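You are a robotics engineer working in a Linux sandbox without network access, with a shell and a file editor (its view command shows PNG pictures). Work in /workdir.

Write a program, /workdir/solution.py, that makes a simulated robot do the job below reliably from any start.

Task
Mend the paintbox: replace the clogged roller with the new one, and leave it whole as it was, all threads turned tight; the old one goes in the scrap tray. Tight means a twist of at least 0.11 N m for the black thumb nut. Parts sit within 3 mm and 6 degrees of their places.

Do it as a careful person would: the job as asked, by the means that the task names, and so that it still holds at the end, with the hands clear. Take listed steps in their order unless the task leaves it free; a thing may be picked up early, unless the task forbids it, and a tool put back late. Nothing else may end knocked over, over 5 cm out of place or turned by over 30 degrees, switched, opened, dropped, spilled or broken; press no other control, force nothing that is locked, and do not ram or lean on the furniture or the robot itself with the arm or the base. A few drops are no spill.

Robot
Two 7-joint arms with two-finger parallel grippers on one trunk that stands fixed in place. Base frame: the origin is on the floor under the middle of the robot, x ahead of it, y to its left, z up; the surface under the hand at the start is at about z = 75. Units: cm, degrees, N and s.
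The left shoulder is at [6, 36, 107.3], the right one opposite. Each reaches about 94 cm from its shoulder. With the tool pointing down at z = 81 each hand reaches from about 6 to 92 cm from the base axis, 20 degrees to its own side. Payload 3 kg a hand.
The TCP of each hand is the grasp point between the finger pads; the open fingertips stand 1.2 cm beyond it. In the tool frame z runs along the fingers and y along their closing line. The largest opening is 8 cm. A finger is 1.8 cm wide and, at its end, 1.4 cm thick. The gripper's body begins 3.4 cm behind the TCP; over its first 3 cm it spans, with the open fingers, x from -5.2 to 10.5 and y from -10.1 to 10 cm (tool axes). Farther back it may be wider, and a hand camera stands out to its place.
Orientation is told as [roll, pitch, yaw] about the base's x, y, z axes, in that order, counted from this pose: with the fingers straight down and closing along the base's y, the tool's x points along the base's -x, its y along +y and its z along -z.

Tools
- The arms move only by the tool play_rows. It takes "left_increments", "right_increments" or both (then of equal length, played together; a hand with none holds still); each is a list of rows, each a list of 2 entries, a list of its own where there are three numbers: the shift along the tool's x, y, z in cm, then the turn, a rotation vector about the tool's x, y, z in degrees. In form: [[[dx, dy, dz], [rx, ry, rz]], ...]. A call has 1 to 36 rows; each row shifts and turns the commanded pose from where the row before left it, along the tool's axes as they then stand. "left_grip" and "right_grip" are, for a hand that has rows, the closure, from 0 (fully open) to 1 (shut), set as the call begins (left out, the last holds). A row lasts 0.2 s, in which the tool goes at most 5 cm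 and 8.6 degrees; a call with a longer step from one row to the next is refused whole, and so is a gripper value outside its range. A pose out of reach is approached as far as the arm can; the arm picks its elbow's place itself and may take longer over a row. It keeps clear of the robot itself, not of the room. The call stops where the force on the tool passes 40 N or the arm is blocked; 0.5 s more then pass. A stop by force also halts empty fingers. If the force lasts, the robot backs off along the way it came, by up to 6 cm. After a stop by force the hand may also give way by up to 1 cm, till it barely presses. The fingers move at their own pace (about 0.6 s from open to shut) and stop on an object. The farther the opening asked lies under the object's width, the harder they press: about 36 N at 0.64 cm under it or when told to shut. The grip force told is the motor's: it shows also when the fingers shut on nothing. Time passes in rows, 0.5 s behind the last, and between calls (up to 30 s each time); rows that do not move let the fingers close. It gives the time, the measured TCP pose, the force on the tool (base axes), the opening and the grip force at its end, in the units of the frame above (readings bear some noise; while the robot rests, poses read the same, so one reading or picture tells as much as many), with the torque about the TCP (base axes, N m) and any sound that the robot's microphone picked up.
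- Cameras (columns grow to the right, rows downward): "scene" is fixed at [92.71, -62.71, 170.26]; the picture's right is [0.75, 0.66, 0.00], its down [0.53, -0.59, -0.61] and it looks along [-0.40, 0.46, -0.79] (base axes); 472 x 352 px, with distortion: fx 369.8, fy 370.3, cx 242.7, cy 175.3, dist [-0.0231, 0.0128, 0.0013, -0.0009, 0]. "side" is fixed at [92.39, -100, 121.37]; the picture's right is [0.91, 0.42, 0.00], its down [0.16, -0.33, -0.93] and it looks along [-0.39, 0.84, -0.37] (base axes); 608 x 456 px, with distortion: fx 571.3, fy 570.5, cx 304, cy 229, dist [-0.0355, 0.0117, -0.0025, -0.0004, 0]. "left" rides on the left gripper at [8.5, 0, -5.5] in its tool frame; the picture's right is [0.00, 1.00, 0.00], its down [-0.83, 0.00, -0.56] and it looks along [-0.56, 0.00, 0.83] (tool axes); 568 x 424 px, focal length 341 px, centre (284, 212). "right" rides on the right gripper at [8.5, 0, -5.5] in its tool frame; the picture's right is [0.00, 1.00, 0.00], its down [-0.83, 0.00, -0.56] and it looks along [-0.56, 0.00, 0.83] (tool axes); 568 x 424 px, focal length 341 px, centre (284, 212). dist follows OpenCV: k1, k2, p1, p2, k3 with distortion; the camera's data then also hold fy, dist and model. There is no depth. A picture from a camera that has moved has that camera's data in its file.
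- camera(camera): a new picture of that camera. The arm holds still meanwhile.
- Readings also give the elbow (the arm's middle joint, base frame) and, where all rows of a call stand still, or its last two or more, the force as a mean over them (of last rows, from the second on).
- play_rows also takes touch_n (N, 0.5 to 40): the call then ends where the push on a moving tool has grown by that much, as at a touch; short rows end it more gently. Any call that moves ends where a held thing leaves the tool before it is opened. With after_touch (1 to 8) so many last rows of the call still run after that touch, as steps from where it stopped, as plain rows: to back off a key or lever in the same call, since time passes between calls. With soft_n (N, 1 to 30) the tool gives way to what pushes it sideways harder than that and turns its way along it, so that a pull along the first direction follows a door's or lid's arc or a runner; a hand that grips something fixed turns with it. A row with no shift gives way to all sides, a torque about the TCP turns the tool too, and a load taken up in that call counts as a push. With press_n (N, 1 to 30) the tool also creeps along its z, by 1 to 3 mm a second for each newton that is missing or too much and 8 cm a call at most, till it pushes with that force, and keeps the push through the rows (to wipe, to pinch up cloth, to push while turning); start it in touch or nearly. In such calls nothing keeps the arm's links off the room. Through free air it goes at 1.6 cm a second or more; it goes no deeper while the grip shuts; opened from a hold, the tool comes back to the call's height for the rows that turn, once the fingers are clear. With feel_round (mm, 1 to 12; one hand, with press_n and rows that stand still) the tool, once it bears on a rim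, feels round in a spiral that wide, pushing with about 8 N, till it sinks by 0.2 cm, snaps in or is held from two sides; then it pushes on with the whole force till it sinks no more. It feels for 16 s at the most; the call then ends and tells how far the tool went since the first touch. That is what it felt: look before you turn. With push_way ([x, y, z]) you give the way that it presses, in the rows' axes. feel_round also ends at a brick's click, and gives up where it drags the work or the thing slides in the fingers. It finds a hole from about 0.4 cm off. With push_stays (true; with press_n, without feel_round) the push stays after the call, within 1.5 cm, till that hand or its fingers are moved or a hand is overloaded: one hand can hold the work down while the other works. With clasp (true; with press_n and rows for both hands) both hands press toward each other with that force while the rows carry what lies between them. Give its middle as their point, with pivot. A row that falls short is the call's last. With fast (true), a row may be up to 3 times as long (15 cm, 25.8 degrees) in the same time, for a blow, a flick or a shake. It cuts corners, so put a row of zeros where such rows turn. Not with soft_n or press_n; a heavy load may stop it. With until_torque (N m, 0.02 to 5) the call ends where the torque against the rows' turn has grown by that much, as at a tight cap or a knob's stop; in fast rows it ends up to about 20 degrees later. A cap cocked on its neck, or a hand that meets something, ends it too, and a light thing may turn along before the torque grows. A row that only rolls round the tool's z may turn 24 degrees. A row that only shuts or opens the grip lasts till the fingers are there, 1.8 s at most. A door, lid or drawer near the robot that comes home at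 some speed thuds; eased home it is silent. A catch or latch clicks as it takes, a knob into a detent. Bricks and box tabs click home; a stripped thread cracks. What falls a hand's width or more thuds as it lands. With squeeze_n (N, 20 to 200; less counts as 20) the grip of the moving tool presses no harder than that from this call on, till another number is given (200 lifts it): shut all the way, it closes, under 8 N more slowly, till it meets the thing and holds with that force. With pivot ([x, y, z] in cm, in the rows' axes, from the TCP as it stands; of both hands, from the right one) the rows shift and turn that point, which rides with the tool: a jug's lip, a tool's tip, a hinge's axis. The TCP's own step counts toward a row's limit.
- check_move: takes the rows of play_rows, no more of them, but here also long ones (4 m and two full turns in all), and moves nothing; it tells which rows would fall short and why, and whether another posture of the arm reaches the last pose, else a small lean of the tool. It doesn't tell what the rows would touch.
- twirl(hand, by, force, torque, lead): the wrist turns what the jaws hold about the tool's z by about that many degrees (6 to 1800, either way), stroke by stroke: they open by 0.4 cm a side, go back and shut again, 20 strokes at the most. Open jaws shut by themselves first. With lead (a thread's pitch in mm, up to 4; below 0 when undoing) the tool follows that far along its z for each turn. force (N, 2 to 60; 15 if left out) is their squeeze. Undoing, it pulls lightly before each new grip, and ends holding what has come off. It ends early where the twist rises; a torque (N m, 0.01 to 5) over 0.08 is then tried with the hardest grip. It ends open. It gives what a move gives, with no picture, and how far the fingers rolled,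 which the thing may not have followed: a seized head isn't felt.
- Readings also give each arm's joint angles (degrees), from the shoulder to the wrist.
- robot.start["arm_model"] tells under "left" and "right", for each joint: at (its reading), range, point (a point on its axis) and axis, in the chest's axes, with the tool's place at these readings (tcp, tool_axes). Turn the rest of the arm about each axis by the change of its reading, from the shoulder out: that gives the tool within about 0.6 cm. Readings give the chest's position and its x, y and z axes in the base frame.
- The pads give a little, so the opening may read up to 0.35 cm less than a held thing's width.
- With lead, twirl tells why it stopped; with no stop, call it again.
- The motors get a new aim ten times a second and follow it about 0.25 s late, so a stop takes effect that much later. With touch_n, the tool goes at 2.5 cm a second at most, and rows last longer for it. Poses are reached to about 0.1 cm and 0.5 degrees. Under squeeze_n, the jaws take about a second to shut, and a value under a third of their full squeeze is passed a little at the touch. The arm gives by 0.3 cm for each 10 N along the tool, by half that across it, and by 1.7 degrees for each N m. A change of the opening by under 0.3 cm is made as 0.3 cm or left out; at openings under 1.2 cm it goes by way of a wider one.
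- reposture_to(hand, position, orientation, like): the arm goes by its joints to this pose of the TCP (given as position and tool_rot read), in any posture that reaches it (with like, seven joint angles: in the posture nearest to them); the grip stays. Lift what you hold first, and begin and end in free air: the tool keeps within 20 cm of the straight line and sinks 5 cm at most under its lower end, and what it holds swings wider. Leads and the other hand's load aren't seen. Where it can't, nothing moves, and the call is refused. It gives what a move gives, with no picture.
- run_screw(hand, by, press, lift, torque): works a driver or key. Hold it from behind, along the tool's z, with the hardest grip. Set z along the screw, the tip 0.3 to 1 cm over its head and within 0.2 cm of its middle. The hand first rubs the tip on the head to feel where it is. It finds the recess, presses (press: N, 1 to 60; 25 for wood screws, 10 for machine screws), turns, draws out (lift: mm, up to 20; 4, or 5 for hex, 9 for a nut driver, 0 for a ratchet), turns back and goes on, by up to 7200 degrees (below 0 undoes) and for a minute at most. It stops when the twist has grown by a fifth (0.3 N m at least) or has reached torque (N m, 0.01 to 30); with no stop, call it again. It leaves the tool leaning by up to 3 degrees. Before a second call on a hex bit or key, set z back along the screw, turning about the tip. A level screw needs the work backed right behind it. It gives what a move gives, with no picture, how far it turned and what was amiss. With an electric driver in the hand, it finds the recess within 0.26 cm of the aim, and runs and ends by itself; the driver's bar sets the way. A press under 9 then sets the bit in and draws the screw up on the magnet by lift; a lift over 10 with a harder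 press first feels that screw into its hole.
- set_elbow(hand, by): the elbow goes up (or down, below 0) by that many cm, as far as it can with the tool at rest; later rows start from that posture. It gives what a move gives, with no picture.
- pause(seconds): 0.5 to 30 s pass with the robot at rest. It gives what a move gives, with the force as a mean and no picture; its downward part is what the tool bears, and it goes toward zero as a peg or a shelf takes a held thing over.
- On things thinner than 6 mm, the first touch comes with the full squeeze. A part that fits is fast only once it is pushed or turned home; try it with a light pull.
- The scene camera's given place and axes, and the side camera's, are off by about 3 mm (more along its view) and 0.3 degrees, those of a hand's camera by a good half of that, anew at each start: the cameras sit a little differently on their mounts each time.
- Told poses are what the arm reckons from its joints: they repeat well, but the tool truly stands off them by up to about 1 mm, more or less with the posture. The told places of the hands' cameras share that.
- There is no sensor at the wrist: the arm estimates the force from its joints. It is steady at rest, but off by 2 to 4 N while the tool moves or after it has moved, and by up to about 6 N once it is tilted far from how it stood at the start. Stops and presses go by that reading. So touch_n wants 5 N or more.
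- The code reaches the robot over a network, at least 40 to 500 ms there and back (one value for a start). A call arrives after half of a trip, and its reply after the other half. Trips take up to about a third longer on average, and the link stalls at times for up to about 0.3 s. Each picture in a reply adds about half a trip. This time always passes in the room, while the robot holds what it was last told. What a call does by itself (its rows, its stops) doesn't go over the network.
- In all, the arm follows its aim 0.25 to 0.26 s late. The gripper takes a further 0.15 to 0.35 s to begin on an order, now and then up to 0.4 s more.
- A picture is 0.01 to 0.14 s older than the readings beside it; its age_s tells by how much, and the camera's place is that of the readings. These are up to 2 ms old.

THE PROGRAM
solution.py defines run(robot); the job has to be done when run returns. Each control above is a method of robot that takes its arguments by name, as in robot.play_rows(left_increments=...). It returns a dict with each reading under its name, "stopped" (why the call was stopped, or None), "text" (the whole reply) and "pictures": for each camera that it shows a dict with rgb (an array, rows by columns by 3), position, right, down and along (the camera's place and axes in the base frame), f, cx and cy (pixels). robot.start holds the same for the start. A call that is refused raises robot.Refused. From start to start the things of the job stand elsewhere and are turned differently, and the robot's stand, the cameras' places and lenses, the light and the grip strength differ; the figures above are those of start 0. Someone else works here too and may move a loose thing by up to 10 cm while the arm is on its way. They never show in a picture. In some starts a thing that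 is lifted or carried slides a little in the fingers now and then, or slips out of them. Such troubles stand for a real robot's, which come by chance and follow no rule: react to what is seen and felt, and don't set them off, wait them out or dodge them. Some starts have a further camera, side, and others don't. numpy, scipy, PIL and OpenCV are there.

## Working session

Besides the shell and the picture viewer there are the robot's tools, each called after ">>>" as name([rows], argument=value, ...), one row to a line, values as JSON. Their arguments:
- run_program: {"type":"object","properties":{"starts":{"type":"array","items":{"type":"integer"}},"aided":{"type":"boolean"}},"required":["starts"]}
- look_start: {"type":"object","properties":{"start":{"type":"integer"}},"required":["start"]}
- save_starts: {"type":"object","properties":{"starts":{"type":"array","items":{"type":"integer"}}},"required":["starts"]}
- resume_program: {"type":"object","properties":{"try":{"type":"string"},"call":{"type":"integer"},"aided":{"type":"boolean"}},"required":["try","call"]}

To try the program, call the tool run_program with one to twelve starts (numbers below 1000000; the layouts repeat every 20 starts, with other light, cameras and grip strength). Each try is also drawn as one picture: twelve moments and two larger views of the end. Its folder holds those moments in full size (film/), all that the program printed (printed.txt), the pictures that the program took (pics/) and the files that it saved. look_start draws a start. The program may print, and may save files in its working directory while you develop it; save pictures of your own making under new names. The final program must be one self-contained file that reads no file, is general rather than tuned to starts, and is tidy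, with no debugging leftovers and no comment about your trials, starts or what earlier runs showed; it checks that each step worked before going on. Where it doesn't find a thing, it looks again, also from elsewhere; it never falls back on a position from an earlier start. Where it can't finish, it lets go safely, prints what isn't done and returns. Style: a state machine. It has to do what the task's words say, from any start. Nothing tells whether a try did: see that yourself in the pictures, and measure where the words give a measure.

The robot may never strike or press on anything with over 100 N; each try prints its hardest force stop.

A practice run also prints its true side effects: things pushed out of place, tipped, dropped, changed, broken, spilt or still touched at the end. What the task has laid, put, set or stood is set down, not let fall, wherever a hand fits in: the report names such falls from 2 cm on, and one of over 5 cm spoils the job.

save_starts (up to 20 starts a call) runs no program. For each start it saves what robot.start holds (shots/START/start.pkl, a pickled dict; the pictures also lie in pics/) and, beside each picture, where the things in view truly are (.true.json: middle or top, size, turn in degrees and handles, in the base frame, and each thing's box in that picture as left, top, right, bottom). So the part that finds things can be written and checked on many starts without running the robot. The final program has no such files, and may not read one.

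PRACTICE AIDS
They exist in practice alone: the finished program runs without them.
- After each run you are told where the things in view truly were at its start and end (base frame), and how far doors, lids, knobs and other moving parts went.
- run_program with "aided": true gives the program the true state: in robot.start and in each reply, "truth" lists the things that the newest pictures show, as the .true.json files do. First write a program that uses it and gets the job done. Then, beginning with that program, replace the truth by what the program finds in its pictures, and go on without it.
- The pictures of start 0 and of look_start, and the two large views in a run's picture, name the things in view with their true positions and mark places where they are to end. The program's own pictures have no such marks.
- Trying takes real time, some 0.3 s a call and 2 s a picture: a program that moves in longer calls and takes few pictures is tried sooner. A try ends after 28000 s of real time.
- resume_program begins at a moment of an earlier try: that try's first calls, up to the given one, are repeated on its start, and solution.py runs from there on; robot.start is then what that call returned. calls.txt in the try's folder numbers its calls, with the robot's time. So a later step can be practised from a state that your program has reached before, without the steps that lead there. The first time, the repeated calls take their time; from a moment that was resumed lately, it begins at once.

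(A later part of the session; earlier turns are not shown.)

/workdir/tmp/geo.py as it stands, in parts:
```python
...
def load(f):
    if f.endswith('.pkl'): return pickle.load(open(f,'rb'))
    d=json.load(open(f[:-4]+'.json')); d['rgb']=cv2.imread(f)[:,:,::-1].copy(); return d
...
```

>>> run_program(starts=[21,24,27,28,31,33,26,30], aided=true)

```text
start 21: the program ran to its end; ended at 44 s after 30 calls; force stops 0; side effects: none; picture: runs/010_start21/film.png
truly, at the start (base frame, cm): paintbox middle [35.5, 9.0, 77.8], turned 72.0 degrees; new roller middle [55.7, -1.5, 77.7], turned 95.0 degrees; roller cover middle [35.5, 9.0, 80.0], turned 72.0 degrees; black thumb nut middle [33.9, 4.1, 80.2], turned 72.0 degrees; black thumb nut middle [37.1, 14.0, 80.2], turned 72.0 degrees; clogged roller middle [35.5, 9.0, 78.4], turned 72.0 degrees; scrap tin top [41.9, 29.9, 75.4], turned -85.0 degrees; scrap tray middle [41.9, 29.9, 76.4], turned -85.0 degrees; rivet press ram middle [69.0, 40.0, 89.5], slid to -0.0 (shut 0.0, open 2.6); roller rest middle [55.7, -1.5, 76.4], turned 95.0 degrees; rivet press lever middle [72.8, 43.4, 103.9], turned to -0.0 degrees (shut 0.0, open 55.0); brown whisker middle [58.8, 30.4, 75.6], turned -62.0 degrees; leather patch middle [68.7, -0.4, 75.6], turned 105.0 degrees; leather patch middle [68.7, -0.5, 75.4], turned 106.0 degrees; leather patch middle [68.7, -0.5, 75.2], turned 107.0 degrees; leather patch middle [68.8, -0.1, 75.3], turned 104.0 degrees
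truly, at the end (base frame, cm): paintbox middle [35.5, 9.0, 77.8], turned 72.0 degrees; new roller middle [55.7, -1.5, 77.7], turned 95.0 degrees; roller cover middle [35.5, 9.0, 80.0], turned 72.0 degrees; black thumb nut middle [33.9, 4.1, 80.2], turned 72.0 degrees; black thumb nut middle [37.1, 14.0, 80.2], turned 72.0 degrees; clogged roller middle [35.5, 9.0, 78.4], turned 72.0 degrees; scrap tin top [41.9, 29.9, 75.4], turned -85.0 degrees; scrap tray middle [41.9, 29.9, 76.4], turned -85.0 degrees; brown whisker middle [58.8, 30.4, 75.6], turned -62.0 degrees; brown whisker middle [59.4, 25.5, 75.6], turned 74.0 degrees; brown cat holder middle [59.4, 28.0, 75.3], turned 96.0 degrees; brown nose middle [60.1, 28.1, 75.5], turned 96.0 degrees; crooked brown whisker middle [60.9, 30.9, 75.6], turned 144.0 degrees; brown whisker middle [61.3, 25.7, 75.6], turned -62.0 degrees; rivet press ram middle [69.0, 40.0, 89.5], slid to -0.0 (shut 0.0, open 2.6); nylon mallet middle [64.3, 51.3, 77.0], turned -1.0 degrees
truly, parts that move: rivet press ram slides from 0 (shut) to 26 (open) mm: -0 at the start, -0 to -0 on the way, -0 at the end; rivet press lever turns from 0 (shut) to 55 (open) degrees: -0 at the start, -0 to -0 on the way, -0 at the end
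   TRUTH [('paintbox', [35.5, 9.0, 77.8], 72.0, 0)]
   TRUTH [('new rolle', [55.7, -1.5, 77.7], 95.0, 0)]
   TRUTH [('new rolle', [55.7, -1.5, 77.7], 95.0, 0)]

start 24: the program ran to its end; ended at 31 s after 30 calls; force stops 0; side effects: none; picture: runs/010_start24/film.png
truly, at the start (base frame, cm): paintbox middle [58.6, -9.8, 77.8], turned 66.0 degrees; new roller middle [66.6, -28.2, 77.7], turned 101.0 degrees; roller cover middle [58.6, -9.8, 80.0], turned 66.0 degrees; black thumb nut middle [56.5, -14.6, 80.2], turned 66.0 degrees; black thumb nut middle [60.7, -5.1, 80.2], turned 66.0 degrees; clogged roller middle [58.6, -9.8, 78.4], turned 66.0 degrees; scrap tin top [48.5, 13.6, 75.4], turned -98.0 degrees; rivet press lever middle [82.8, 23.4, 103.9], turned to -0.0 degrees (shut 0.0, open 55.0); rivet press ram middle [79.0, 20.0, 89.5], slid to -0.0 (shut 0.0, open 2.6); leaflet middle [50.2, -55.7, 88.3], turned -93.0 degrees; roller rest middle [66.6, -28.2, 76.4], turned 101.0 degrees; scrap tray middle [48.5, 13.6, 76.4], turned -98.0 degrees; brown whisker middle [68.8, 10.5, 75.6], turned -62.0 degrees; crooked brown whisker middle [70.9, 10.9, 75.6], turned 144.0 degrees; brown nose middle [70.1, 8.1, 75.5], turned 96.0 degrees; brown cat holder middle [69.3, 8.0, 75.3], turned 96.0 degrees
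truly, at the end (base frame, cm): paintbox middle [58.6, -9.8, 77.8], turned 66.0 degrees; new roller middle [66.6, -28.2, 77.7], turned 101.0 degrees; roller cover middle [58.6, -9.8, 80.0], turned 66.0 degrees; black thumb nut middle [56.5, -14.6, 80.2], turned 66.0 degrees; black thumb nut middle [60.7, -5.1, 80.2], turned 66.0 degrees; clogged roller middle [58.6, -9.8, 78.4], turned 66.0 degrees; scrap tin top [48.5, 13.6, 75.4], turned -98.0 degrees; scrap tray middle [48.5, 13.6, 76.4], turned -98.0 degrees; brown whisker middle [68.8, 10.5, 75.6], turned -62.0 degrees; brown cat holder middle [69.3, 8.0, 75.3], turned 96.0 degrees; brown nose middle [70.1, 8.1, 75.5], turned 96.0 degrees; brown whisker middle [69.4, 5.5, 75.6], turned 74.0 degrees; crooked brown whisker middle [70.9, 10.9, 75.6], turned 144.0 degrees; brown whisker middle [71.3, 5.7, 75.6], turned -62.0 degrees; rivet press ram middle [79.0, 20.0, 89.5], slid to -0.0 (shut 0.0, open 2.6); nylon mallet middle [74.3, 31.4, 77.0], turned -1.0 degrees
truly, parts that move: rivet press lever turns from 0 (shut) to 55 (open) degrees: -0 at the start, -0 to -0 on the way, -0 at the end; rivet press ram slides from 0 (shut) to 26 (open) mm: -0 at the start, -0 to -0 on the way, -0 at the end; hot stamp lever turns from 0 (shut) to 55 (open) degrees: -0 at the start, -0 to -0 on the way, -0 at the end
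   TRUTH [('paintbox', [58.6, -9.8, 77.8], 66.0, 0)]
   TRUTH [('new rolle', [66.6, -28.2, 77.7], 101.0, 0)]
   TRUTH [('new rolle', [66.6, -28.2, 77.7], 101.0, 0)]

start 27: the program ran to its end; ended at 40 s after 30 calls; force stops 0; side effects: none; picture: runs/010_start27/film.png
truly, at the start (base frame, cm): paintbox middle [63.5, 1.4, 77.8], turned 93.0 degrees; new roller middle [68.6, -12.2, 77.7], turned 80.0 degrees; roller cover middle [63.5, 1.4, 80.0], turned 93.0 degrees; black thumb nut middle [63.8, -3.7, 80.2], turned 93.0 degrees; black thumb nut middle [63.2, 6.6, 80.2], turned 93.0 degrees; clogged roller middle [63.5, 1.4, 78.4], turned 93.0 degrees; scrap tin top [58.4, 26.7, 75.4], turned -107.0 degrees; leaflet middle [52.0, -41.2, 88.3], turned -90.0 degrees; roller rest middle [68.6, -12.2, 76.4], turned 80.0 degrees; scrap tray middle [58.4, 26.7, 76.4], turned -107.0 degrees; rivet press lever middle [87.8, 33.4, 103.9], turned to -0.0 degrees (shut 0.0, open 55.0); rivet press ram middle [84.0, 30.0, 89.5], slid to -0.0 (shut 0.0, open 2.6); brown whisker middle [73.8, 20.4, 75.6], turned -62.0 degrees; crooked brown whisker middle [75.9, 20.9, 75.6], turned 144.0 degrees; brown nose middle [75.1, 18.1, 75.5], turned 96.0 degrees; brown cat holder middle [74.4, 18.0, 75.3], turned 96.0 degrees
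truly, at the end (base frame, cm): paintbox middle [63.5, 1.4, 77.8], turned 93.0 degrees; new roller middle [68.6, -12.2, 77.7], turned 80.0 degrees; roller cover middle [63.5, 1.4, 80.0], turned 93.0 degrees; black thumb nut middle [63.8, -3.7, 80.2], turned 93.0 degrees; black thumb nut middle [63.2, 6.6, 80.2], turned 93.0 degrees; clogged roller middle [63.5, 1.4, 78.4], turned 93.0 degrees; scrap tin top [58.4, 26.7, 75.4], turned -107.0 degrees; scrap tray middle [58.4, 26.7, 76.4], turned -107.0 degrees; brown whisker middle [73.8, 20.4, 75.6], turned -62.0 degrees; crooked brown whisker middle [75.9, 20.9, 75.6], turned 144.0 degrees; brown cat holder middle [74.4, 18.0, 75.3], turned 96.0 degrees; brown nose middle [75.1, 18.1, 75.5], turned 96.0 degrees; brown whisker middle [74.4, 15.5, 75.6], turned 74.0 degrees; rivet press ram middle [84.0, 30.0, 89.5], slid to -0.0 (shut 0.0, open 2.6); brown whisker middle [76.3, 15.7, 75.6], turned -62.0 degrees; nylon mallet middle [79.3, 41.3, 77.0], turned -1.0 degrees
truly, parts that move: rivet press lever turns from 0 (shut) to 55 (open) degrees: -0 at the start, -0 to -0 on the way, -0 at the end; rivet press ram slides from 0 (shut) to 26 (open) mm: -0 at the start, -0 to -0 on the way, -0 at the end
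   TRUTH [('paintbox', [63.5, 1.4, 77.8], 93.0, 0)]
   TRUTH [('new rolle', [68.6, -12.2, 77.7], 80.0, 0)]
   TRUTH [('new rolle', [68.6, -12.2, 77.7], 80.0, 0)]

start 28: the program ran to its end; ended at 32 s after 30 calls; force stops 0; side effects: none; picture: runs/010_start28/film.png
truly, at the start (base frame, cm): paintbox middle [63.9, -11.5, 77.8], turned 109.0 degrees; new roller middle [67.4, -26.1, 77.7], turned 85.0 degrees; roller cover middle [63.9, -11.5, 80.0], turned 109.0 degrees; black thumb nut middle [65.5, -16.4, 80.2], turned 109.0 degrees; black thumb nut middle [62.2, -6.5, 80.2], turned 109.0 degrees; clogged roller middle [63.9, -11.5, 78.4], turned 109.0 degrees; scrap tin top [48.9, 10.7, 75.4], turned -129.0 degrees; leaflet middle [51.7, -54.5, 88.3], turned -83.0 degrees; scrap tray middle [48.9, 10.7, 76.4], turned -129.0 degrees; roller rest middle [67.4, -26.1, 76.4], turned 85.0 degrees; brown whisker middle [68.8, 10.5, 75.6], turned -62.0 degrees
truly, at the end (base frame, cm): paintbox middle [63.9, -11.5, 77.8], turned 109.0 degrees; new roller middle [67.4, -26.1, 77.7], turned 85.0 degrees; roller cover middle [63.9, -11.5, 80.0], turned 109.0 degrees; black thumb nut middle [65.5, -16.4, 80.2], turned 109.0 degrees; black thumb nut middle [62.2, -6.5, 80.2], turned 109.0 degrees; clogged roller middle [63.9, -11.5, 78.4], turned 109.0 degrees; scrap tin top [48.9, 10.7, 75.4], turned -129.0 degrees; scrap tray middle [48.9, 10.7, 76.4], turned -129.0 degrees; brown whisker middle [68.8, 10.5, 75.6], turned -62.0 degrees; brown whisker middle [69.4, 5.5, 75.6], turned 74.0 degrees; brown cat holder middle [69.3, 8.0, 75.3], turned 96.0 degrees; brown nose middle [70.1, 8.1, 75.5], turned 96.0 degrees; crooked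 brown whisker middle [70.9, 10.9, 75.6], turned 144.0 degrees; brown whisker middle [71.3, 5.7, 75.6], turned -62.0 degrees; rivet press ram middle [79.0, 20.0, 89.5], slid to -0.0 (shut 0.0, open 2.6); nylon mallet middle [74.3, 31.4, 77.0], turned -1.0 degrees
truly, parts that move: rivet press lever turns from 0 (shut) to 55 (open) degrees: -0 at the start, -0 to -0 on the way, -0 at the end; rivet press ram slides from 0 (shut) to 26 (open) mm: -0 at the start, -0 to -0 on the way, -0 at the end; hot stamp lever turns from 0 (shut) to 55 (open) degrees: -0 at the start, -0 to -0 on the way, -0 at the end
   TRUTH [('paintbox', [63.9, -11.5, 77.8], 109.0, 0)]
   TRUTH [('new rolle', [67.4, -26.1, 77.7], 85.0, 0)]
   TRUTH [('new rolle', [67.4, -26.1, 77.7], 85.0, 0)]

start 31: the program ran to its end; ended at 32 s after 30 calls; force stops 0; side effects: none; picture: runs/010_start31/film.png
truly, at the start (base frame, cm): paintbox middle [57.4, -17.8, 77.8], turned 107.0 degrees; new roller middle [71.1, -20.3, 77.7], turned 79.0 degrees; roller cover middle [57.4, -17.8, 80.0], turned 107.0 degrees; black thumb nut middle [58.9, -22.8, 80.2], turned 107.0 degrees; black thumb nut middle [55.9, -12.8, 80.2], turned 107.0 degrees; clogged roller middle [57.4, -17.8, 78.4], turned 107.0 degrees; scrap tin top [58.9, 14.8, 75.4], turned -83.0 degrees; scrap tray middle [58.9, 14.8, 76.4], turned -83.0 degrees; leaflet middle [55.9, -56.3, 88.3], turned -94.0 degrees; rivet press ram middle [84.0, 20.0, 89.5], slid to -0.0 (shut 0.0, open 2.6); brown whisker middle [73.8, 10.4, 75.6], turned -62.0 degrees; brown whisker middle [74.4, 5.5, 75.6], turned 74.0 degrees; brown nose middle [75.1, 8.1, 75.5], turned 96.0 degrees; brown cat holder middle [74.4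, 8.0, 75.3], turned 96.0 degrees; crooked brown whisker middle [75.9, 10.9, 75.6], turned 144.0 degrees; rivet press lever middle [87.8, 23.4, 103.9], turned to -0.0 degrees (shut 0.0, open 55.0)
truly, at the end (base frame, cm): paintbox middle [57.4, -17.8, 77.8], turned 107.0 degrees; new roller middle [71.1, -20.3, 77.7], turned 79.0 degrees; roller cover middle [57.4, -17.8, 80.0], turned 107.0 degrees; black thumb nut middle [58.9, -22.8, 80.2], turned 107.0 degrees; black thumb nut middle [55.9, -12.8, 80.2], turned 107.0 degrees; clogged roller middle [57.4, -17.8, 78.4], turned 107.0 degrees; scrap tin top [58.9, 14.8, 75.4], turned -83.0 degrees; scrap tray middle [58.9, 14.8, 76.4], turned -83.0 degrees; brown whisker middle [73.8, 10.4, 75.6], turned -62.0 degrees; crooked brown whisker middle [75.9, 10.9, 75.6], turned 144.0 degrees; brown cat holder middle [74.4, 8.0, 75.3], turned 96.0 degrees; brown nose middle [75.1, 8.1, 75.5], turned 96.0 degrees; brown whisker middle [74.4, 5.5, 75.6], turned 74.0 degrees; rivet press ram middle [84.0, 20.0, 89.5], slid to -0.0 (shut 0.0, open 2.6); nylon mallet middle [79.3, 31.3, 77.0], turned -1.0 degrees; rivet press lever middle [87.8, 23.4, 103.9], turned to -0.0 degrees (shut 0.0, open 55.0)
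truly, parts that move: rivet press ram slides from 0 (shut) to 26 (open) mm: -0 at the start, -0 to -0 on the way, -0 at the end; rivet press lever turns from 0 (shut) to 55 (open) degrees: -0 at the start, -0 to -0 on the way, -0 at the end
   TRUTH [('paintbox', [57.4, -17.8, 77.8], 107.0, 0)]
   TRUTH [('new rolle', [71.1, -20.3, 77.7], 79.0, 0)]
   TRUTH [('new rolle', [71.1, -20.3, 77.7], 79.0, 0)]

start 33: the program ran to its end; ended at 28 s after 30 calls; force stops 0; side effects: none; picture: runs/010_start33/film.png
truly, at the start (base frame, cm): paintbox middle [51.7, -6.8, 77.8], turned 134.0 degrees; new roller middle [61.0, -20.9, 77.7], turned 95.0 degrees; roller cover middle [51.7, -6.8, 80.0], turned 134.0 degrees; black thumb nut middle [55.3, -10.6, 80.2], turned 134.0 degrees; black thumb nut middle [48.1, -3.0, 80.2], turned 134.0 degrees; clogged roller middle [51.7, -6.8, 78.4], turned 134.0 degrees; scrap tin top [49.0, 12.3, 75.4], turned -76.0 degrees; rivet press ram middle [74.0, 25.0, 89.5], slid to -0.0 (shut 0.0, open 2.6); rivet press lever middle [77.8, 28.4, 103.9], turned to -0.0 degrees (shut 0.0, open 55.0); leaflet middle [44.7, -47.8, 88.3], turned -92.0 degrees; brown whisker middle [63.8, 15.5, 75.6], turned -62.0 degrees; crooked brown whisker middle [65.9, 15.9, 75.6], turned 144.0 degrees; roller rest middle [61.0, -20.9, 76.4], turned 95.0 degrees; brown nose middle [65.1, 13.1, 75.5], turned 96.0 degrees; brown cat holder middle [64.3, 13.0, 75.3], turned 96.0 degrees; brown whisker middle [64.4, 10.5, 75.6], turned 74.0 degrees
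truly, at the end (base frame, cm): paintbox middle [51.7, -6.8, 77.8], turned 134.0 degrees; new roller middle [61.0, -20.9, 77.7], turned 95.0 degrees; roller cover middle [51.7, -6.8, 80.0], turned 134.0 degrees; black thumb nut middle [55.3, -10.6, 80.2], turned 134.0 degrees; black thumb nut middle [48.1, -3.0, 80.2], turned 134.0 degrees; clogged roller middle [51.7, -6.8, 78.4], turned 134.0 degrees; scrap tin top [49.0, 12.3, 75.4], turned -76.0 degrees; scrap tray middle [49.0, 12.3, 76.4], turned -76.0 degrees; brown whisker middle [63.8, 15.5, 75.6], turned -62.0 degrees; brown whisker middle [64.4, 10.5, 75.6], turned 74.0 degrees; brown cat holder middle [64.3, 13.0, 75.3], turned 96.0 degrees; brown nose middle [65.1, 13.1, 75.5], turned 96.0 degrees; crooked brown whisker middle [65.9, 15.9, 75.6], turned 144.0 degrees; brown whisker middle [66.3, 10.7, 75.6], turned -62.0 degrees; rivet press ram middle [74.0, 25.0, 89.5], slid to -0.0 (shut 0.0, open 2.6); memo pad middle [73.8, 0.7, 75.4], turned 136.0 degrees
truly, parts that move: rivet press ram slides from 0 (shut) to 26 (open) mm: -0 at the start, -0 to -0 on the way, -0 at the end; rivet press lever turns from 0 (shut) to 55 (open) degrees: -0 at the start, -0 to -0 on the way, -0 at the end; hot stamp lever turns from 0 (shut) to 55 (open) degrees: -0 at the start, -0 to -0 on the way, -0 at the end
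   TRUTH [('paintbox', [51.7, -6.8, 77.8], 134.0, 0)]
   TRUTH [('new rolle', [61.0, -20.9, 77.7], 95.0, 0)]
   TRUTH [('new rolle', [61.0, -20.9, 77.7], 95.0, 0)]

start 26: the program ran to its end; ended at 36 s after 30 calls; force stops 0; side effects: none; picture: runs/010_start26/film.png
truly, at the start (base frame, cm): paintbox middle [50.4, 5.0, 77.8], turned 61.0 degrees; new roller middle [64.1, 1.2, 77.7], turned 65.0 degrees; roller cover middle [50.4, 5.0, 80.0], turned 61.0 degrees; black thumb nut middle [47.8, 0.5, 80.2], turned 61.0 degrees; black thumb nut middle [52.9, 9.6, 80.2], turned 61.0 degrees; clogged roller middle [50.4, 5.0, 78.4], turned 61.0 degrees; scrap tin top [49.0, 33.2, 75.4], turned -64.0 degrees; leaflet middle [49.0, -32.3, 88.3], turned -92.0 degrees; scrap tray middle [49.0, 33.2, 76.4], turned -64.0 degrees; brown whisker middle [69.4, 25.5, 75.6], turned 74.0 degrees; brown whisker middle [68.8, 30.5, 75.6], turned -62.0 degrees; brown nose middle [70.1, 28.1, 75.5], turned 96.0 degrees; brown cat holder middle [69.3, 28.0, 75.3], turned 96.0 degrees; roller rest middle [64.1, 1.2, 76.4], turned 65.0 degrees; brown whisker middle [71.3, 25.7, 75.6], turned -62.0 degrees; crooked brown whisker middle [70.9, 30.9, 75.6], turned 144.0 degrees
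truly, at the end (base frame, cm): paintbox middle [50.4, 5.0, 77.8], turned 61.0 degrees; new roller middle [64.1, 1.2, 77.7], turned 65.0 degrees; roller cover middle [50.4, 5.0, 80.0], turned 61.0 degrees; black thumb nut middle [47.8, 0.5, 80.2], turned 61.0 degrees; black thumb nut middle [52.9, 9.6, 80.2], turned 61.0 degrees; clogged roller middle [50.4, 5.0, 78.4], turned 61.0 degrees; scrap tin top [49.0, 33.2, 75.4], turned -64.0 degrees; scrap tray middle [49.0, 33.2, 76.4], turned -64.0 degrees; brown whisker middle [68.8, 30.5, 75.6], turned -62.0 degrees; brown cat holder middle [69.3, 28.0, 75.3], turned 96.0 degrees; brown whisker middle [69.4, 25.5, 75.6], turned 74.0 degrees; brown nose middle [70.1, 28.1, 75.5], turned 96.0 degrees; crooked brown whisker middle [70.9, 30.9, 75.6], turned 144.0 degrees; brown whisker middle [71.3, 25.7, 75.6], turned -62.0 degrees; rivet press ram middle [79.0, 40.0, 89.5], slid to -0.0 (shut 0.0, open 2.6); nylon mallet middle [74.3, 51.4, 77.0], turned -1.0 degrees
truly, parts that move: rivet press ram slides from 0 (shut) to 26 (open) mm: -0 at the start, -0 to -0 on the way, -0 at the end; rivet press lever turns from 0 (shut) to 55 (open) degrees: -0 at the start, -0 to -0 on the way, -0 at the end
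   TRUTH [('paintbox', [50.4, 5.0, 77.8], 61.0, 0)]
   TRUTH [('new rolle', [64.1, 1.2, 77.7], 65.0, 0)]
   TRUTH [('new rolle', [64.1, 1.2, 77.7], 65.0, 0)]

start 30: the program ran to its end; ended at 32 s after 30 calls; force stops 0; side effects: none; picture: runs/010_start30/film.png
truly, at the start (base frame, cm): paintbox middle [55.8, -4.1, 77.8], turned 79.0 degrees; new roller middle [51.4, -18.4, 77.7], turned 98.0 degrees; roller cover middle [55.8, -4.1, 80.0], turned 79.0 degrees; black thumb nut middle [54.8, -9.2, 80.2], turned 79.0 degrees; black thumb nut middle [56.8, 1.0, 80.2], turned 79.0 degrees; clogged roller middle [55.8, -4.1, 78.4], turned 79.0 degrees; scrap tin top [35.5, 9.1, 75.4], turned -101.0 degrees; rivet press lever middle [72.8, 28.4, 103.9], turned to -0.0 degrees (shut 0.0, open 55.0); rivet press ram middle [69.0, 25.0, 89.5], slid to -0.0 (shut 0.0, open 2.6); leaflet middle [42.1, -51.1, 88.3], turned -94.0 degrees; crooked brown whisker middle [60.9, 15.9, 75.6], turned 144.0 degrees; brown nose middle [60.1, 13.1, 75.5], turned 96.0 degrees; brown whisker middle [61.3, 10.7, 75.6], turned -62.0 degrees; roller rest middle [51.4, -18.4, 76.4], turned 98.0 degrees; brown cat holder middle [59.4, 13.0, 75.3], turned 96.0 degrees; leather key fob middle [82.5, 16.7, 75.3], turned 98.0 degrees
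truly, at the end (base frame, cm): paintbox middle [55.8, -4.1, 77.8], turned 79.0 degrees; new roller middle [51.4, -18.4, 77.7], turned 98.0 degrees; roller cover middle [55.8, -4.1, 80.0], turned 79.0 degrees; black thumb nut middle [54.8, -9.2, 80.2], turned 79.0 degrees; black thumb nut middle [56.8, 1.0, 80.2], turned 79.0 degrees; clogged roller middle [55.8, -4.1, 78.4], turned 79.0 degrees; scrap tin top [35.5, 9.1, 75.4], turned -101.0 degrees; scrap tray middle [35.5, 9.1, 76.4], turned -101.0 degrees; brown whisker middle [59.4, 10.5, 75.6], turned 74.0 degrees; brown whisker middle [58.8, 15.4, 75.6], turned -62.0 degrees; brown cat holder middle [59.4, 13.0, 75.3], turned 96.0 degrees; brown nose middle [60.1, 13.1, 75.5], turned 96.0 degrees; brown whisker middle [61.3, 10.7, 75.6], turned -62.0 degrees; crooked brown whisker middle [60.9, 15.9, 75.6], turned 144.0 degrees; roller rest middle [51.4, -18.4, 76.4], turned 98.0 degrees; rivet press ram middle [69.0, 25.0, 89.5], slid to -0.0 (shut 0.0, open 2.6)
truly, parts that move: rivet press lever turns from 0 (shut) to 55 (open) degrees: -0 at the start, -0 to -0 on the way, -0 at the end; rivet press ram slides from 0 (shut) to 26 (open) mm: -0 at the start, -0 to -0 on the way, -0 at the end; hot stamp lever turns from 0 (shut) to 55 (open) degrees: -0 at the start, -0 to -0 on the way, -0 at the end
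   TRUTH [('paintbox', [55.8, -4.1, 77.8], 79.0, 0)]
   TRUTH [('new rolle', [51.4, -18.4, 77.7], 98.0, 0)]
   TRUTH [('new rolle', [51.4, -18.4, 77.7], 98.0, 0)]
```

```bash
cd /workdir; ls runs
```

```text
002_start0
003_start0
004_start0
005_start0
006_start0
007_start0
008_start0
009_start0
010_start21
010_start24
010_start26
010_start27
010_start28
010_start30
010_start31
010_start33
```

```bash
cd /workdir && ls && cat dev/base.py && ls runs && ls runs/010_start21
```

```text
dev
pics
runs
shots
solution.py
start0
tmp
import math, pickle, json
import numpy as np
import cv2
from scipy.spatial.transform import Rotation as Rot

R0 = np.diag([-1.0, 1.0, -1.0])
def rot_of(rpy):
    return Rot.from_euler('xyz', rpy, degrees=True).as_matrix() @ R0
def down(yaw, pitch=0.0, roll=0.0):
    return Rot.from_euler('xyz', [roll, pitch, yaw], degrees=True).as_matrix() @ R0
def uv(a):
    return np.array([math.cos(math.radians(a)), math.sin(math.radians(a)), 0])
def extra(r):
    return ' | '.join(l for l in r['text'].split('\n') if not l.startswith(('left_','right_','chest','time')) and 'allow' not in l)
def truth(r, name):
    return [x for x in r['truth'] if x['name'] == name]
Z = [[0,0,0],[0,0,0]]
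class Arm:
    def __init__(s, robot, h):
        s.robot = robot; s.h = h; s.r = robot.start; s.p, s.R = s.pose()
    def pose(s):
        return np.array(s.r[s.h+'_position'], float), rot_of(s.r[s.h+'_tool_rot'])
    def st(s, tag=''):
        r = s.r; h = s.h
        print(tag, r['time'], r[h+'_position'], 'e', (s.pose()[0]-s.p).round(2), r[h+'_tool_rot'], 'F', r[h+'_force'], 'T', r[h+'_ft_torque'][2], 'op', r[h+'_opening'], r[h+'_grasp_force'], 'J7', r[h+'_joint angles'][6], extra(r))
    def play(s, rows, grip=None, free=True, **k):
        if grip is not None: k[s.h+'_grip'] = float(np.clip(1-grip/8.0, 0, 1))
        q = []; err = np.zeros(6); unit = np.array([.01]*3+[.1]*3)
        for r in rows:
            w = np.r_[r[0], r[1]] + err
            v = np.round(w/unit)*unit; err = w - v
            q.append([[round(float(x),2) for x in v[:3]], [round(float(x),1) for x in v[3:]]])
            s.p = s.p + s.R @ v[:3]; s.R = s.R @ Rot.from_rotvec(v[3:], degrees=True).as_matrix()
        k[s.h+'_increments'] = q
        s.r = s.robot.play_rows(**k)
        s.sync(free, 'press_n' in k)
        return s.r
    def sync(s, free=True, force=False):
        p, R = s.pose()
        rv = Rot.from_matrix(s.R.T @ R).as_rotvec()
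        if force or s.r['stopped'] or (free and (np.linalg.norm(p-s.p) > 0.25 or np.degrees(np.linalg.norm(rv)) > 1.2)):
            s.p, s.R = p, R
        elif free:
            s.p = s.p + 0.2*(p-s.p); s.R = s.R @ Rot.from_rotvec(0.2*rv).as_matrix()
    def go(s, p, R=None, step=4.0, turn=8.0, grip=None, **k):
        if R is None: R = s.R
        rv = Rot.from_matrix(s.R.T @ R).as_rotvec(); d = np.array(p, float) - s.p
        n = max(1, int(math.ceil(max(np.linalg.norm(d)/step, np.degrees(np.linalg.norm(rv))/turn))))
        rows = []; Rc = s.R
        for i in range(n):
            rows.append([Rc.T @ d / n, np.degrees(rv/n)])
            Rc = Rc @ Rot.from_rotvec(rv/n).as_matrix()
        for i in range(0, n, 36):
            s.play(rows[i:i+36], grip, **k)
        return s.r
    def dz(s, d, step=1.0, **k):
        return s.go(s.p + [0,0,d], step=step, **k)
    def grip(s, opening, **k):
        return s.play([Z], grip=opening, free=False, **k)
    def roll(s, deg, dz=0.0, per=23.0, **k):
        n = int(math.ceil(abs(deg)/per))
        return s.play([[[0,0,dz/n],[0,0,deg/n]]]*n, **k)
    def pic(s, name=None, names=(), cam=None):
        cam = cam or s.h
        r = s.robot.camera(camera=cam); p = r['pictures'][cam]; s.last = r
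        if name:
            d = dict(p); d['truth'] = r.get('truth'); d['read'] = {k: v for k, v in s.r.items() if k not in ('pictures','truth')}; d['hand'] = s.h
            pickle.dump(d, open(name+'.pkl','wb'))
        if names: print('   TRUTH', [(t['name'][:9], t.get('centre'), t['yaw'], t.get('tilt')) for t in r['truth'] if t['name'] in names])
        return p
NB = ('black thumb nut','paintbox'); CB = ('roller cover', 'paintbox'); RB = ('clogged roller', 'new roller', 'paintbox')
002_start0
003_start0
004_start0
005_start0
006_start0
007_start0
008_start0
009_start0
010_start21
010_start24
010_start26
010_start27
010_start28
010_start30
010_start31
010_start33
box0.pkl
box1.pkl
box2.pkl
calls.txt
film
film.png
joints.pkl
left_s0.pkl
left_s1.pkl
left_s2.pkl
new0.pkl
new1.pkl
pics
printed.txt
right_s0.pkl
right_s1.pkl
right_s2.pkl
solution.py
tray0.pkl
```

```bash
cd /workdir && cat dev/e6.py dev/e7.py dev/e8.py tmp/geo.py tmp/mont.py
```

```text
def run(robot):
    A = Arm(robot, 'right')
    box = truth(robot.start, 'paintbox')[0]
    c = np.array(box['centre']); a = box['yaw']+0.4
    u = uv(a)
    A.go([A.p[0], A.p[1], 110])
    A.go([c[0], c[1], 110])
    for sgn, park in ((-1, (36, -8)), (1, (33, -2))):
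        n = c + sgn*5.2*u
        A.go([n[0], n[1], 86], down(a), grip=2.7)
        A.go([n[0], n[1], 82.5], down(a))
        A.dz(-1.55, 0.5); A.st('at nut')
        A.roll(120)
        for i in range(9):
            A.grip(0, squeeze_n=20)
            A.roll(-270, dz=-0.075, free=False)
            if i == 8: break
            A.grip(2.7)
            A.roll(270)
        A.st('turned')
        A.dz(0.4, free=False); A.st('pull')
        A.dz(2.5); A.st('lift')
        A.roll(150); A.pic('nut_hand%d' % sgn, NB)
        A.go([park[0], park[1], 84.5], down(0))
        A.go([park[0], park[1], 77.2], down(0))
        A.dz(-1.2, 0.2, touch_n=6); A.st('down')
        A.grip(3.5); A.dz(3); A.pic('nut_table%d' % sgn, NB)
        A.dz(6, 3)
    A.go([c[0], c[1], 86], down(a), grip=5); A.pic('cover0', CB)
    A.go([c[0], c[1], 80.95], step=1); A.st('at cover')
    A.grip(0, squeeze_n=30); A.st('grip'); A.pic('cover1', CB)
    A.dz(2.2, 0.3); A.st('lifted'); A.pic('cover2', CB)
    A.dz(3); A.go([36, 9, 86], down(0)); A.pic('cover3', CB)
    A.go([36, 9, 77.6]); A.dz(-1.2, 0.2, touch_n=6); A.st('down')
    A.grip(5); A.dz(4); A.pic('cover4', CB); A.dz(6, 3)
    for k, (dy, z, pitch, fw) in enumerate([(0, 84, 0, 0), (-90, 84, 0, 0), (-90, 86, 25, 5), (-45, 84, 0, 0)]):
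        A.go(np.array([c[0], c[1], z]) + fw*uv(a+dy), down(a+dy, pitch)); A.pic('open%d' % k, RB)
def run(robot):
    B = Arm(robot, 'right')
    B.go([B.p[0], B.p[1], 112], down(0)); B.go([30, -40, 115]); B.st('parked')
    A = Arm(robot, 'left'); A.r = B.r
    c = np.array([48.9, 2.56, 0]); a = 44.6; u = uv(a)
    A.go([c[0], c[1], 103]); A.go([c[0], c[1], 83], down(a-90), grip=4.0); A.pic('r0', RB)
    A.go([c[0], c[1], 78.8], step=0.7); A.st('at old')
    A.grip(0, squeeze_n=30); A.st('grip'); A.pic('r1', RB)
    A.dz(4, 0.5); A.st('lifted'); A.pic('r2', RB)
    A.dz(3); A.go([39.8, 23.2, 86], down(31)); A.pic('r3', RB)
    A.go([39.8, 23.2, 78.0]); A.dz(-1.2, 0.2, touch_n=6); A.st('down')
    A.grip(4.5); A.dz(8, 2); A.pic('r4', RB)
    n = np.array([56.2, -17.4, 0])
    A.go([n[0], n[1], 88], down(81-90)); A.go([n[0], n[1], 82], grip=5); A.pic('r5', RB)
    A.go([n[0], n[1], 78.1], step=0.7); A.st('at new')
    A.grip(0, squeeze_n=30); A.st('grip'); A.dz(4, 0.5); A.st('lifted'); A.pic('r6', RB)
    A.dz(4); A.go([c[0], c[1], 86], down(a-90)); A.go([c[0], c[1], 81]); A.pic('r7', RB)
    A.dz(-1.2, 0.4); A.dz(-1.5, 0.15, touch_n=6); A.st('down')
    A.grip(4.0); A.dz(4, 1); A.pic('r8', RB)
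    A.dz(3); A.go([36.07, 9, 86], down(0), grip=5); A.go([36.07, 9, 76.95], step=1.5)
    A.grip(0, squeeze_n=30); A.st('grip cover'); A.dz(9, 2); A.go([c[0], c[1], 86], down(a)); A.go([c[0], c[1], 83]); A.pic('c0', CB)
    A.dz(-2.5, 0.15, touch_n=6); A.st('down')
    A.grip(4.5); A.dz(4, 1); A.pic('c1', CB)
    for sgn, park in ((-1, (36, -8)), (1, (32.9, -2))):
        n = c + sgn*5.2*u
        A.go([park[0], park[1], 85], down(0), grip=3.5); A.go([park[0], park[1], 76.45], step=1.5)
        A.grip(0, squeeze_n=20); A.dz(8, 2); A.go([n[0], n[1], 84.5], down(a)); A.go([n[0], n[1], 82.6]); A.pic('nb%d' % sgn, NB)
        A.dz(-1.5, 0.15, touch_n=6); A.st('nut down')
        A.dz(0.05)
        A.roll(-120); A.st('back')
        for i in range(10):
            A.grip(0, squeeze_n=30)
            A.roll(240, dz=0.067, free=False); A.st('turn')
            if i in (0, 7, 8, 9): A.pic(None, NB)
            A.grip(2.7)
            if i == 9: break
            A.roll(-240)
        A.roll(-120); A.dz(4); A.pic('ne%d' % sgn, NB)
def run(robot):
    T = {t['name']: t for t in robot.start['truth']}
    L = Arm(robot, 'left'); B = Arm(robot, 'right')
    J = []
    def log(A): J.append((A.h, A.r[A.h+'_position'], A.r[A.h+'_tool_rot'], A.r[A.h+'_joint angles'], A.r[A.h+'_elbow']))
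    for A, y in ((B, -22), (L, 20)):
        A.go([A.p[0], A.p[1], 120])
    for A, y in ((B, -22), (L, 20)):
        A.go([50, y, 120], down(0, 20)); log(A); A.pic(A.h+'_s0')
        A.go(A.p + [0, 4, 0]); A.pic(A.h+'_s1')
        A.go(A.p + [-4*math.cos(math.radians(14)), 0, -4*math.sin(math.radians(14))]); A.pic(A.h+'_s2')
        for t in A.last['truth']: T[t['name']] = t
    B.go([32, -48, 120], down(0)); log(B)
    c = np.array(T['paintbox']['centre']); a = T['paintbox']['yaw']; u = uv(a)
    def near(p, lim=77):
        d = np.array([p[0]-6, p[1]-36, 0]); n = np.linalg.norm(d)
        return np.array(p) - d/n*max(0, n-lim)
    L.go([45, 10, 105], down(0))
    L.go(near([c[0], c[1], 92]), down(a-90)); log(L); L.pic('box0', ('paintbox',))
    c = np.array(truth(L.last, 'paintbox')[0]['centre']); a = truth(L.last, 'paintbox')[0]['yaw']; u = uv(a)
    L.go(near([c[0], c[1], 85])); log(L); L.pic('box1')
    n = c + 5.2*u
    L.go(near([n[0], n[1], 83.5]), down(a-180), grip=3.2); log(L); L.pic('box2')
    n = np.array(T['new roller']['centre']); b = T['new roller']['yaw']
    L.go(L.p + [0, 0, 8], down(0), grip=5)
    L.go(near([n[0], n[1]+2, 91]), down(b-90)); log(L); L.pic('new0', ('new roller',))
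    if truth(L.last, 'new roller'): n = np.array(truth(L.last, 'new roller')[0]['centre'])
    L.go(near([n[0], n[1]+1, 84])); log(L); L.pic('new1', ('new roller',))
    n = T['scrap tin']['top']
    L.dz(7, 3); L.go([n[0], n[1], 91], down(0)); log(L); L.pic('tray0')
    pickle.dump((J, robot.start['arm_model']), open('joints.pkl', 'wb'))
import numpy as np, cv2, pickle, math, json
def load(f):
    if f.endswith('.pkl'): return pickle.load(open(f,'rb'))
    d=json.load(open(f[:-4]+'.json')); d['rgb']=cv2.imread(f)[:,:,::-1].copy(); return d
def proj(p,P):
    P=np.asarray(P,float)-np.array(p['position'])
    z=P@np.array(p['along']); x=P@np.array(p['right'])/z; y=P@np.array(p['down'])/z
    return np.stack([p['cx']+p['f']*x,p['cy']+p.get('fy',p['f'])*y],-1)
def ray(p,u,v):
    d=np.array(p['along'])+(u-p['cx'])/p['f']*np.array(p['right'])+(v-p['cy'])/p['f']*np.array(p['down'])
    return np.array(p['position']),d/np.linalg.norm(d)
def tri(obs):
    A=np.zeros((3,3));b=np.zeros(3)
    for p,u,v in obs:
        o,d=ray(p,u,v);M=np.eye(3)-np.outer(d,d);A+=M;b+=M@o
    return np.linalg.solve(A,b)
def frame(c,a):
    a=math.radians(a);R=np.array([[math.cos(a),-math.sin(a),0],[math.sin(a),math.cos(a),0],[0,0,1]])
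    return lambda P: np.asarray(P,float)@R.T+np.array([c[0],c[1],0])
def rect(p,c,a,z,hx,hy,s=50,grid=True):
    xs=np.arange(-hx,hx,1/s);ys=np.arange(hy,-hy,-1/s)
    X,Y=np.meshgrid(xs,ys);P=frame(c,a)(np.stack([X,Y,X*0+z],-1))
    uv=proj(p,P).astype(np.float32)
    im=cv2.remap(np.ascontiguousarray(p['rgb'][:,:,::-1]),uv[...,0],uv[...,1],cv2.INTER_CUBIC)
    if grid:
        for x in range(-int(hx),int(hx)+1):
            for y in range(-int(hy),int(hy)+1):
                cv2.drawMarker(im,(int(round((x+hx)*s)),int(round((hy-y)*s))),(0,255,255) if x and y else (0,255,0),cv2.MARKER_CROSS,7,1)
    return im
import cv2,numpy as np,sys
def mont(files,out,cols,scale=1):
    ims=[cv2.imread(f) for f in files]
    h=max(i.shape[0] for i in ims);w=max(i.shape[1] for i in ims)
    rows=(len(ims)+cols-1)//cols
    M=np.zeros((rows*h,cols*w,3),np.uint8)
    for k,i in enumerate(ims):
        M[(k//cols)*h:(k//cols)*h+i.shape[0],(k%cols)*w:(k%cols)*w+i.shape[1]]=i
    if scale!=1: M=cv2.resize(M,None,fx=scale,fy=scale,interpolation=cv2.INTER_CUBIC)
    cv2.imwrite(out,M)
if __name__=='__main__':
    mont(sys.argv[4:],sys.argv[1],int(sys.argv[2]),float(sys.argv[3]))
```

```bash
cd /workdir && cat > tmp/v1.py <<'E'
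import sys; sys.path.insert(0,'tmp')
from geo import *
def mont(ps,out,cols,scale=1):
    ims=[p['rgb'][:,:,::-1] for p in ps]
    h,w=ims[0].shape[:2]; rows=(len(ims)+cols-1)//cols
    M=np.zeros((rows*h,cols*w,3),np.uint8)
    for k,i in enumerate(ims): M[(k//cols)*h:(k//cols)*h+h,(k%cols)*w:(k%cols)*w+w]=i
    if scale!=1: M=cv2.resize(M,None,fx=scale,fy=scale,interpolation=cv2.INTER_AREA)
    cv2.imwrite(out,M)
S=[21,24,26,27,28,30,31,33]
if __name__=='__main__':
    mont([load(f'runs/010_start{s}/{n}.pkl') for s in S[:6] for n in ('left_s0','right_s0')],'tmp/a.png',4,0.85)
    mont([load(f'runs/010_start{s}/{n}.pkl') for s in (21,28) for n in ('box0','box1','box2','new0','new1','tray0')],'tmp/b.png',3,1)
E
python3 tmp/v1.py
```

```text
(no output)
```

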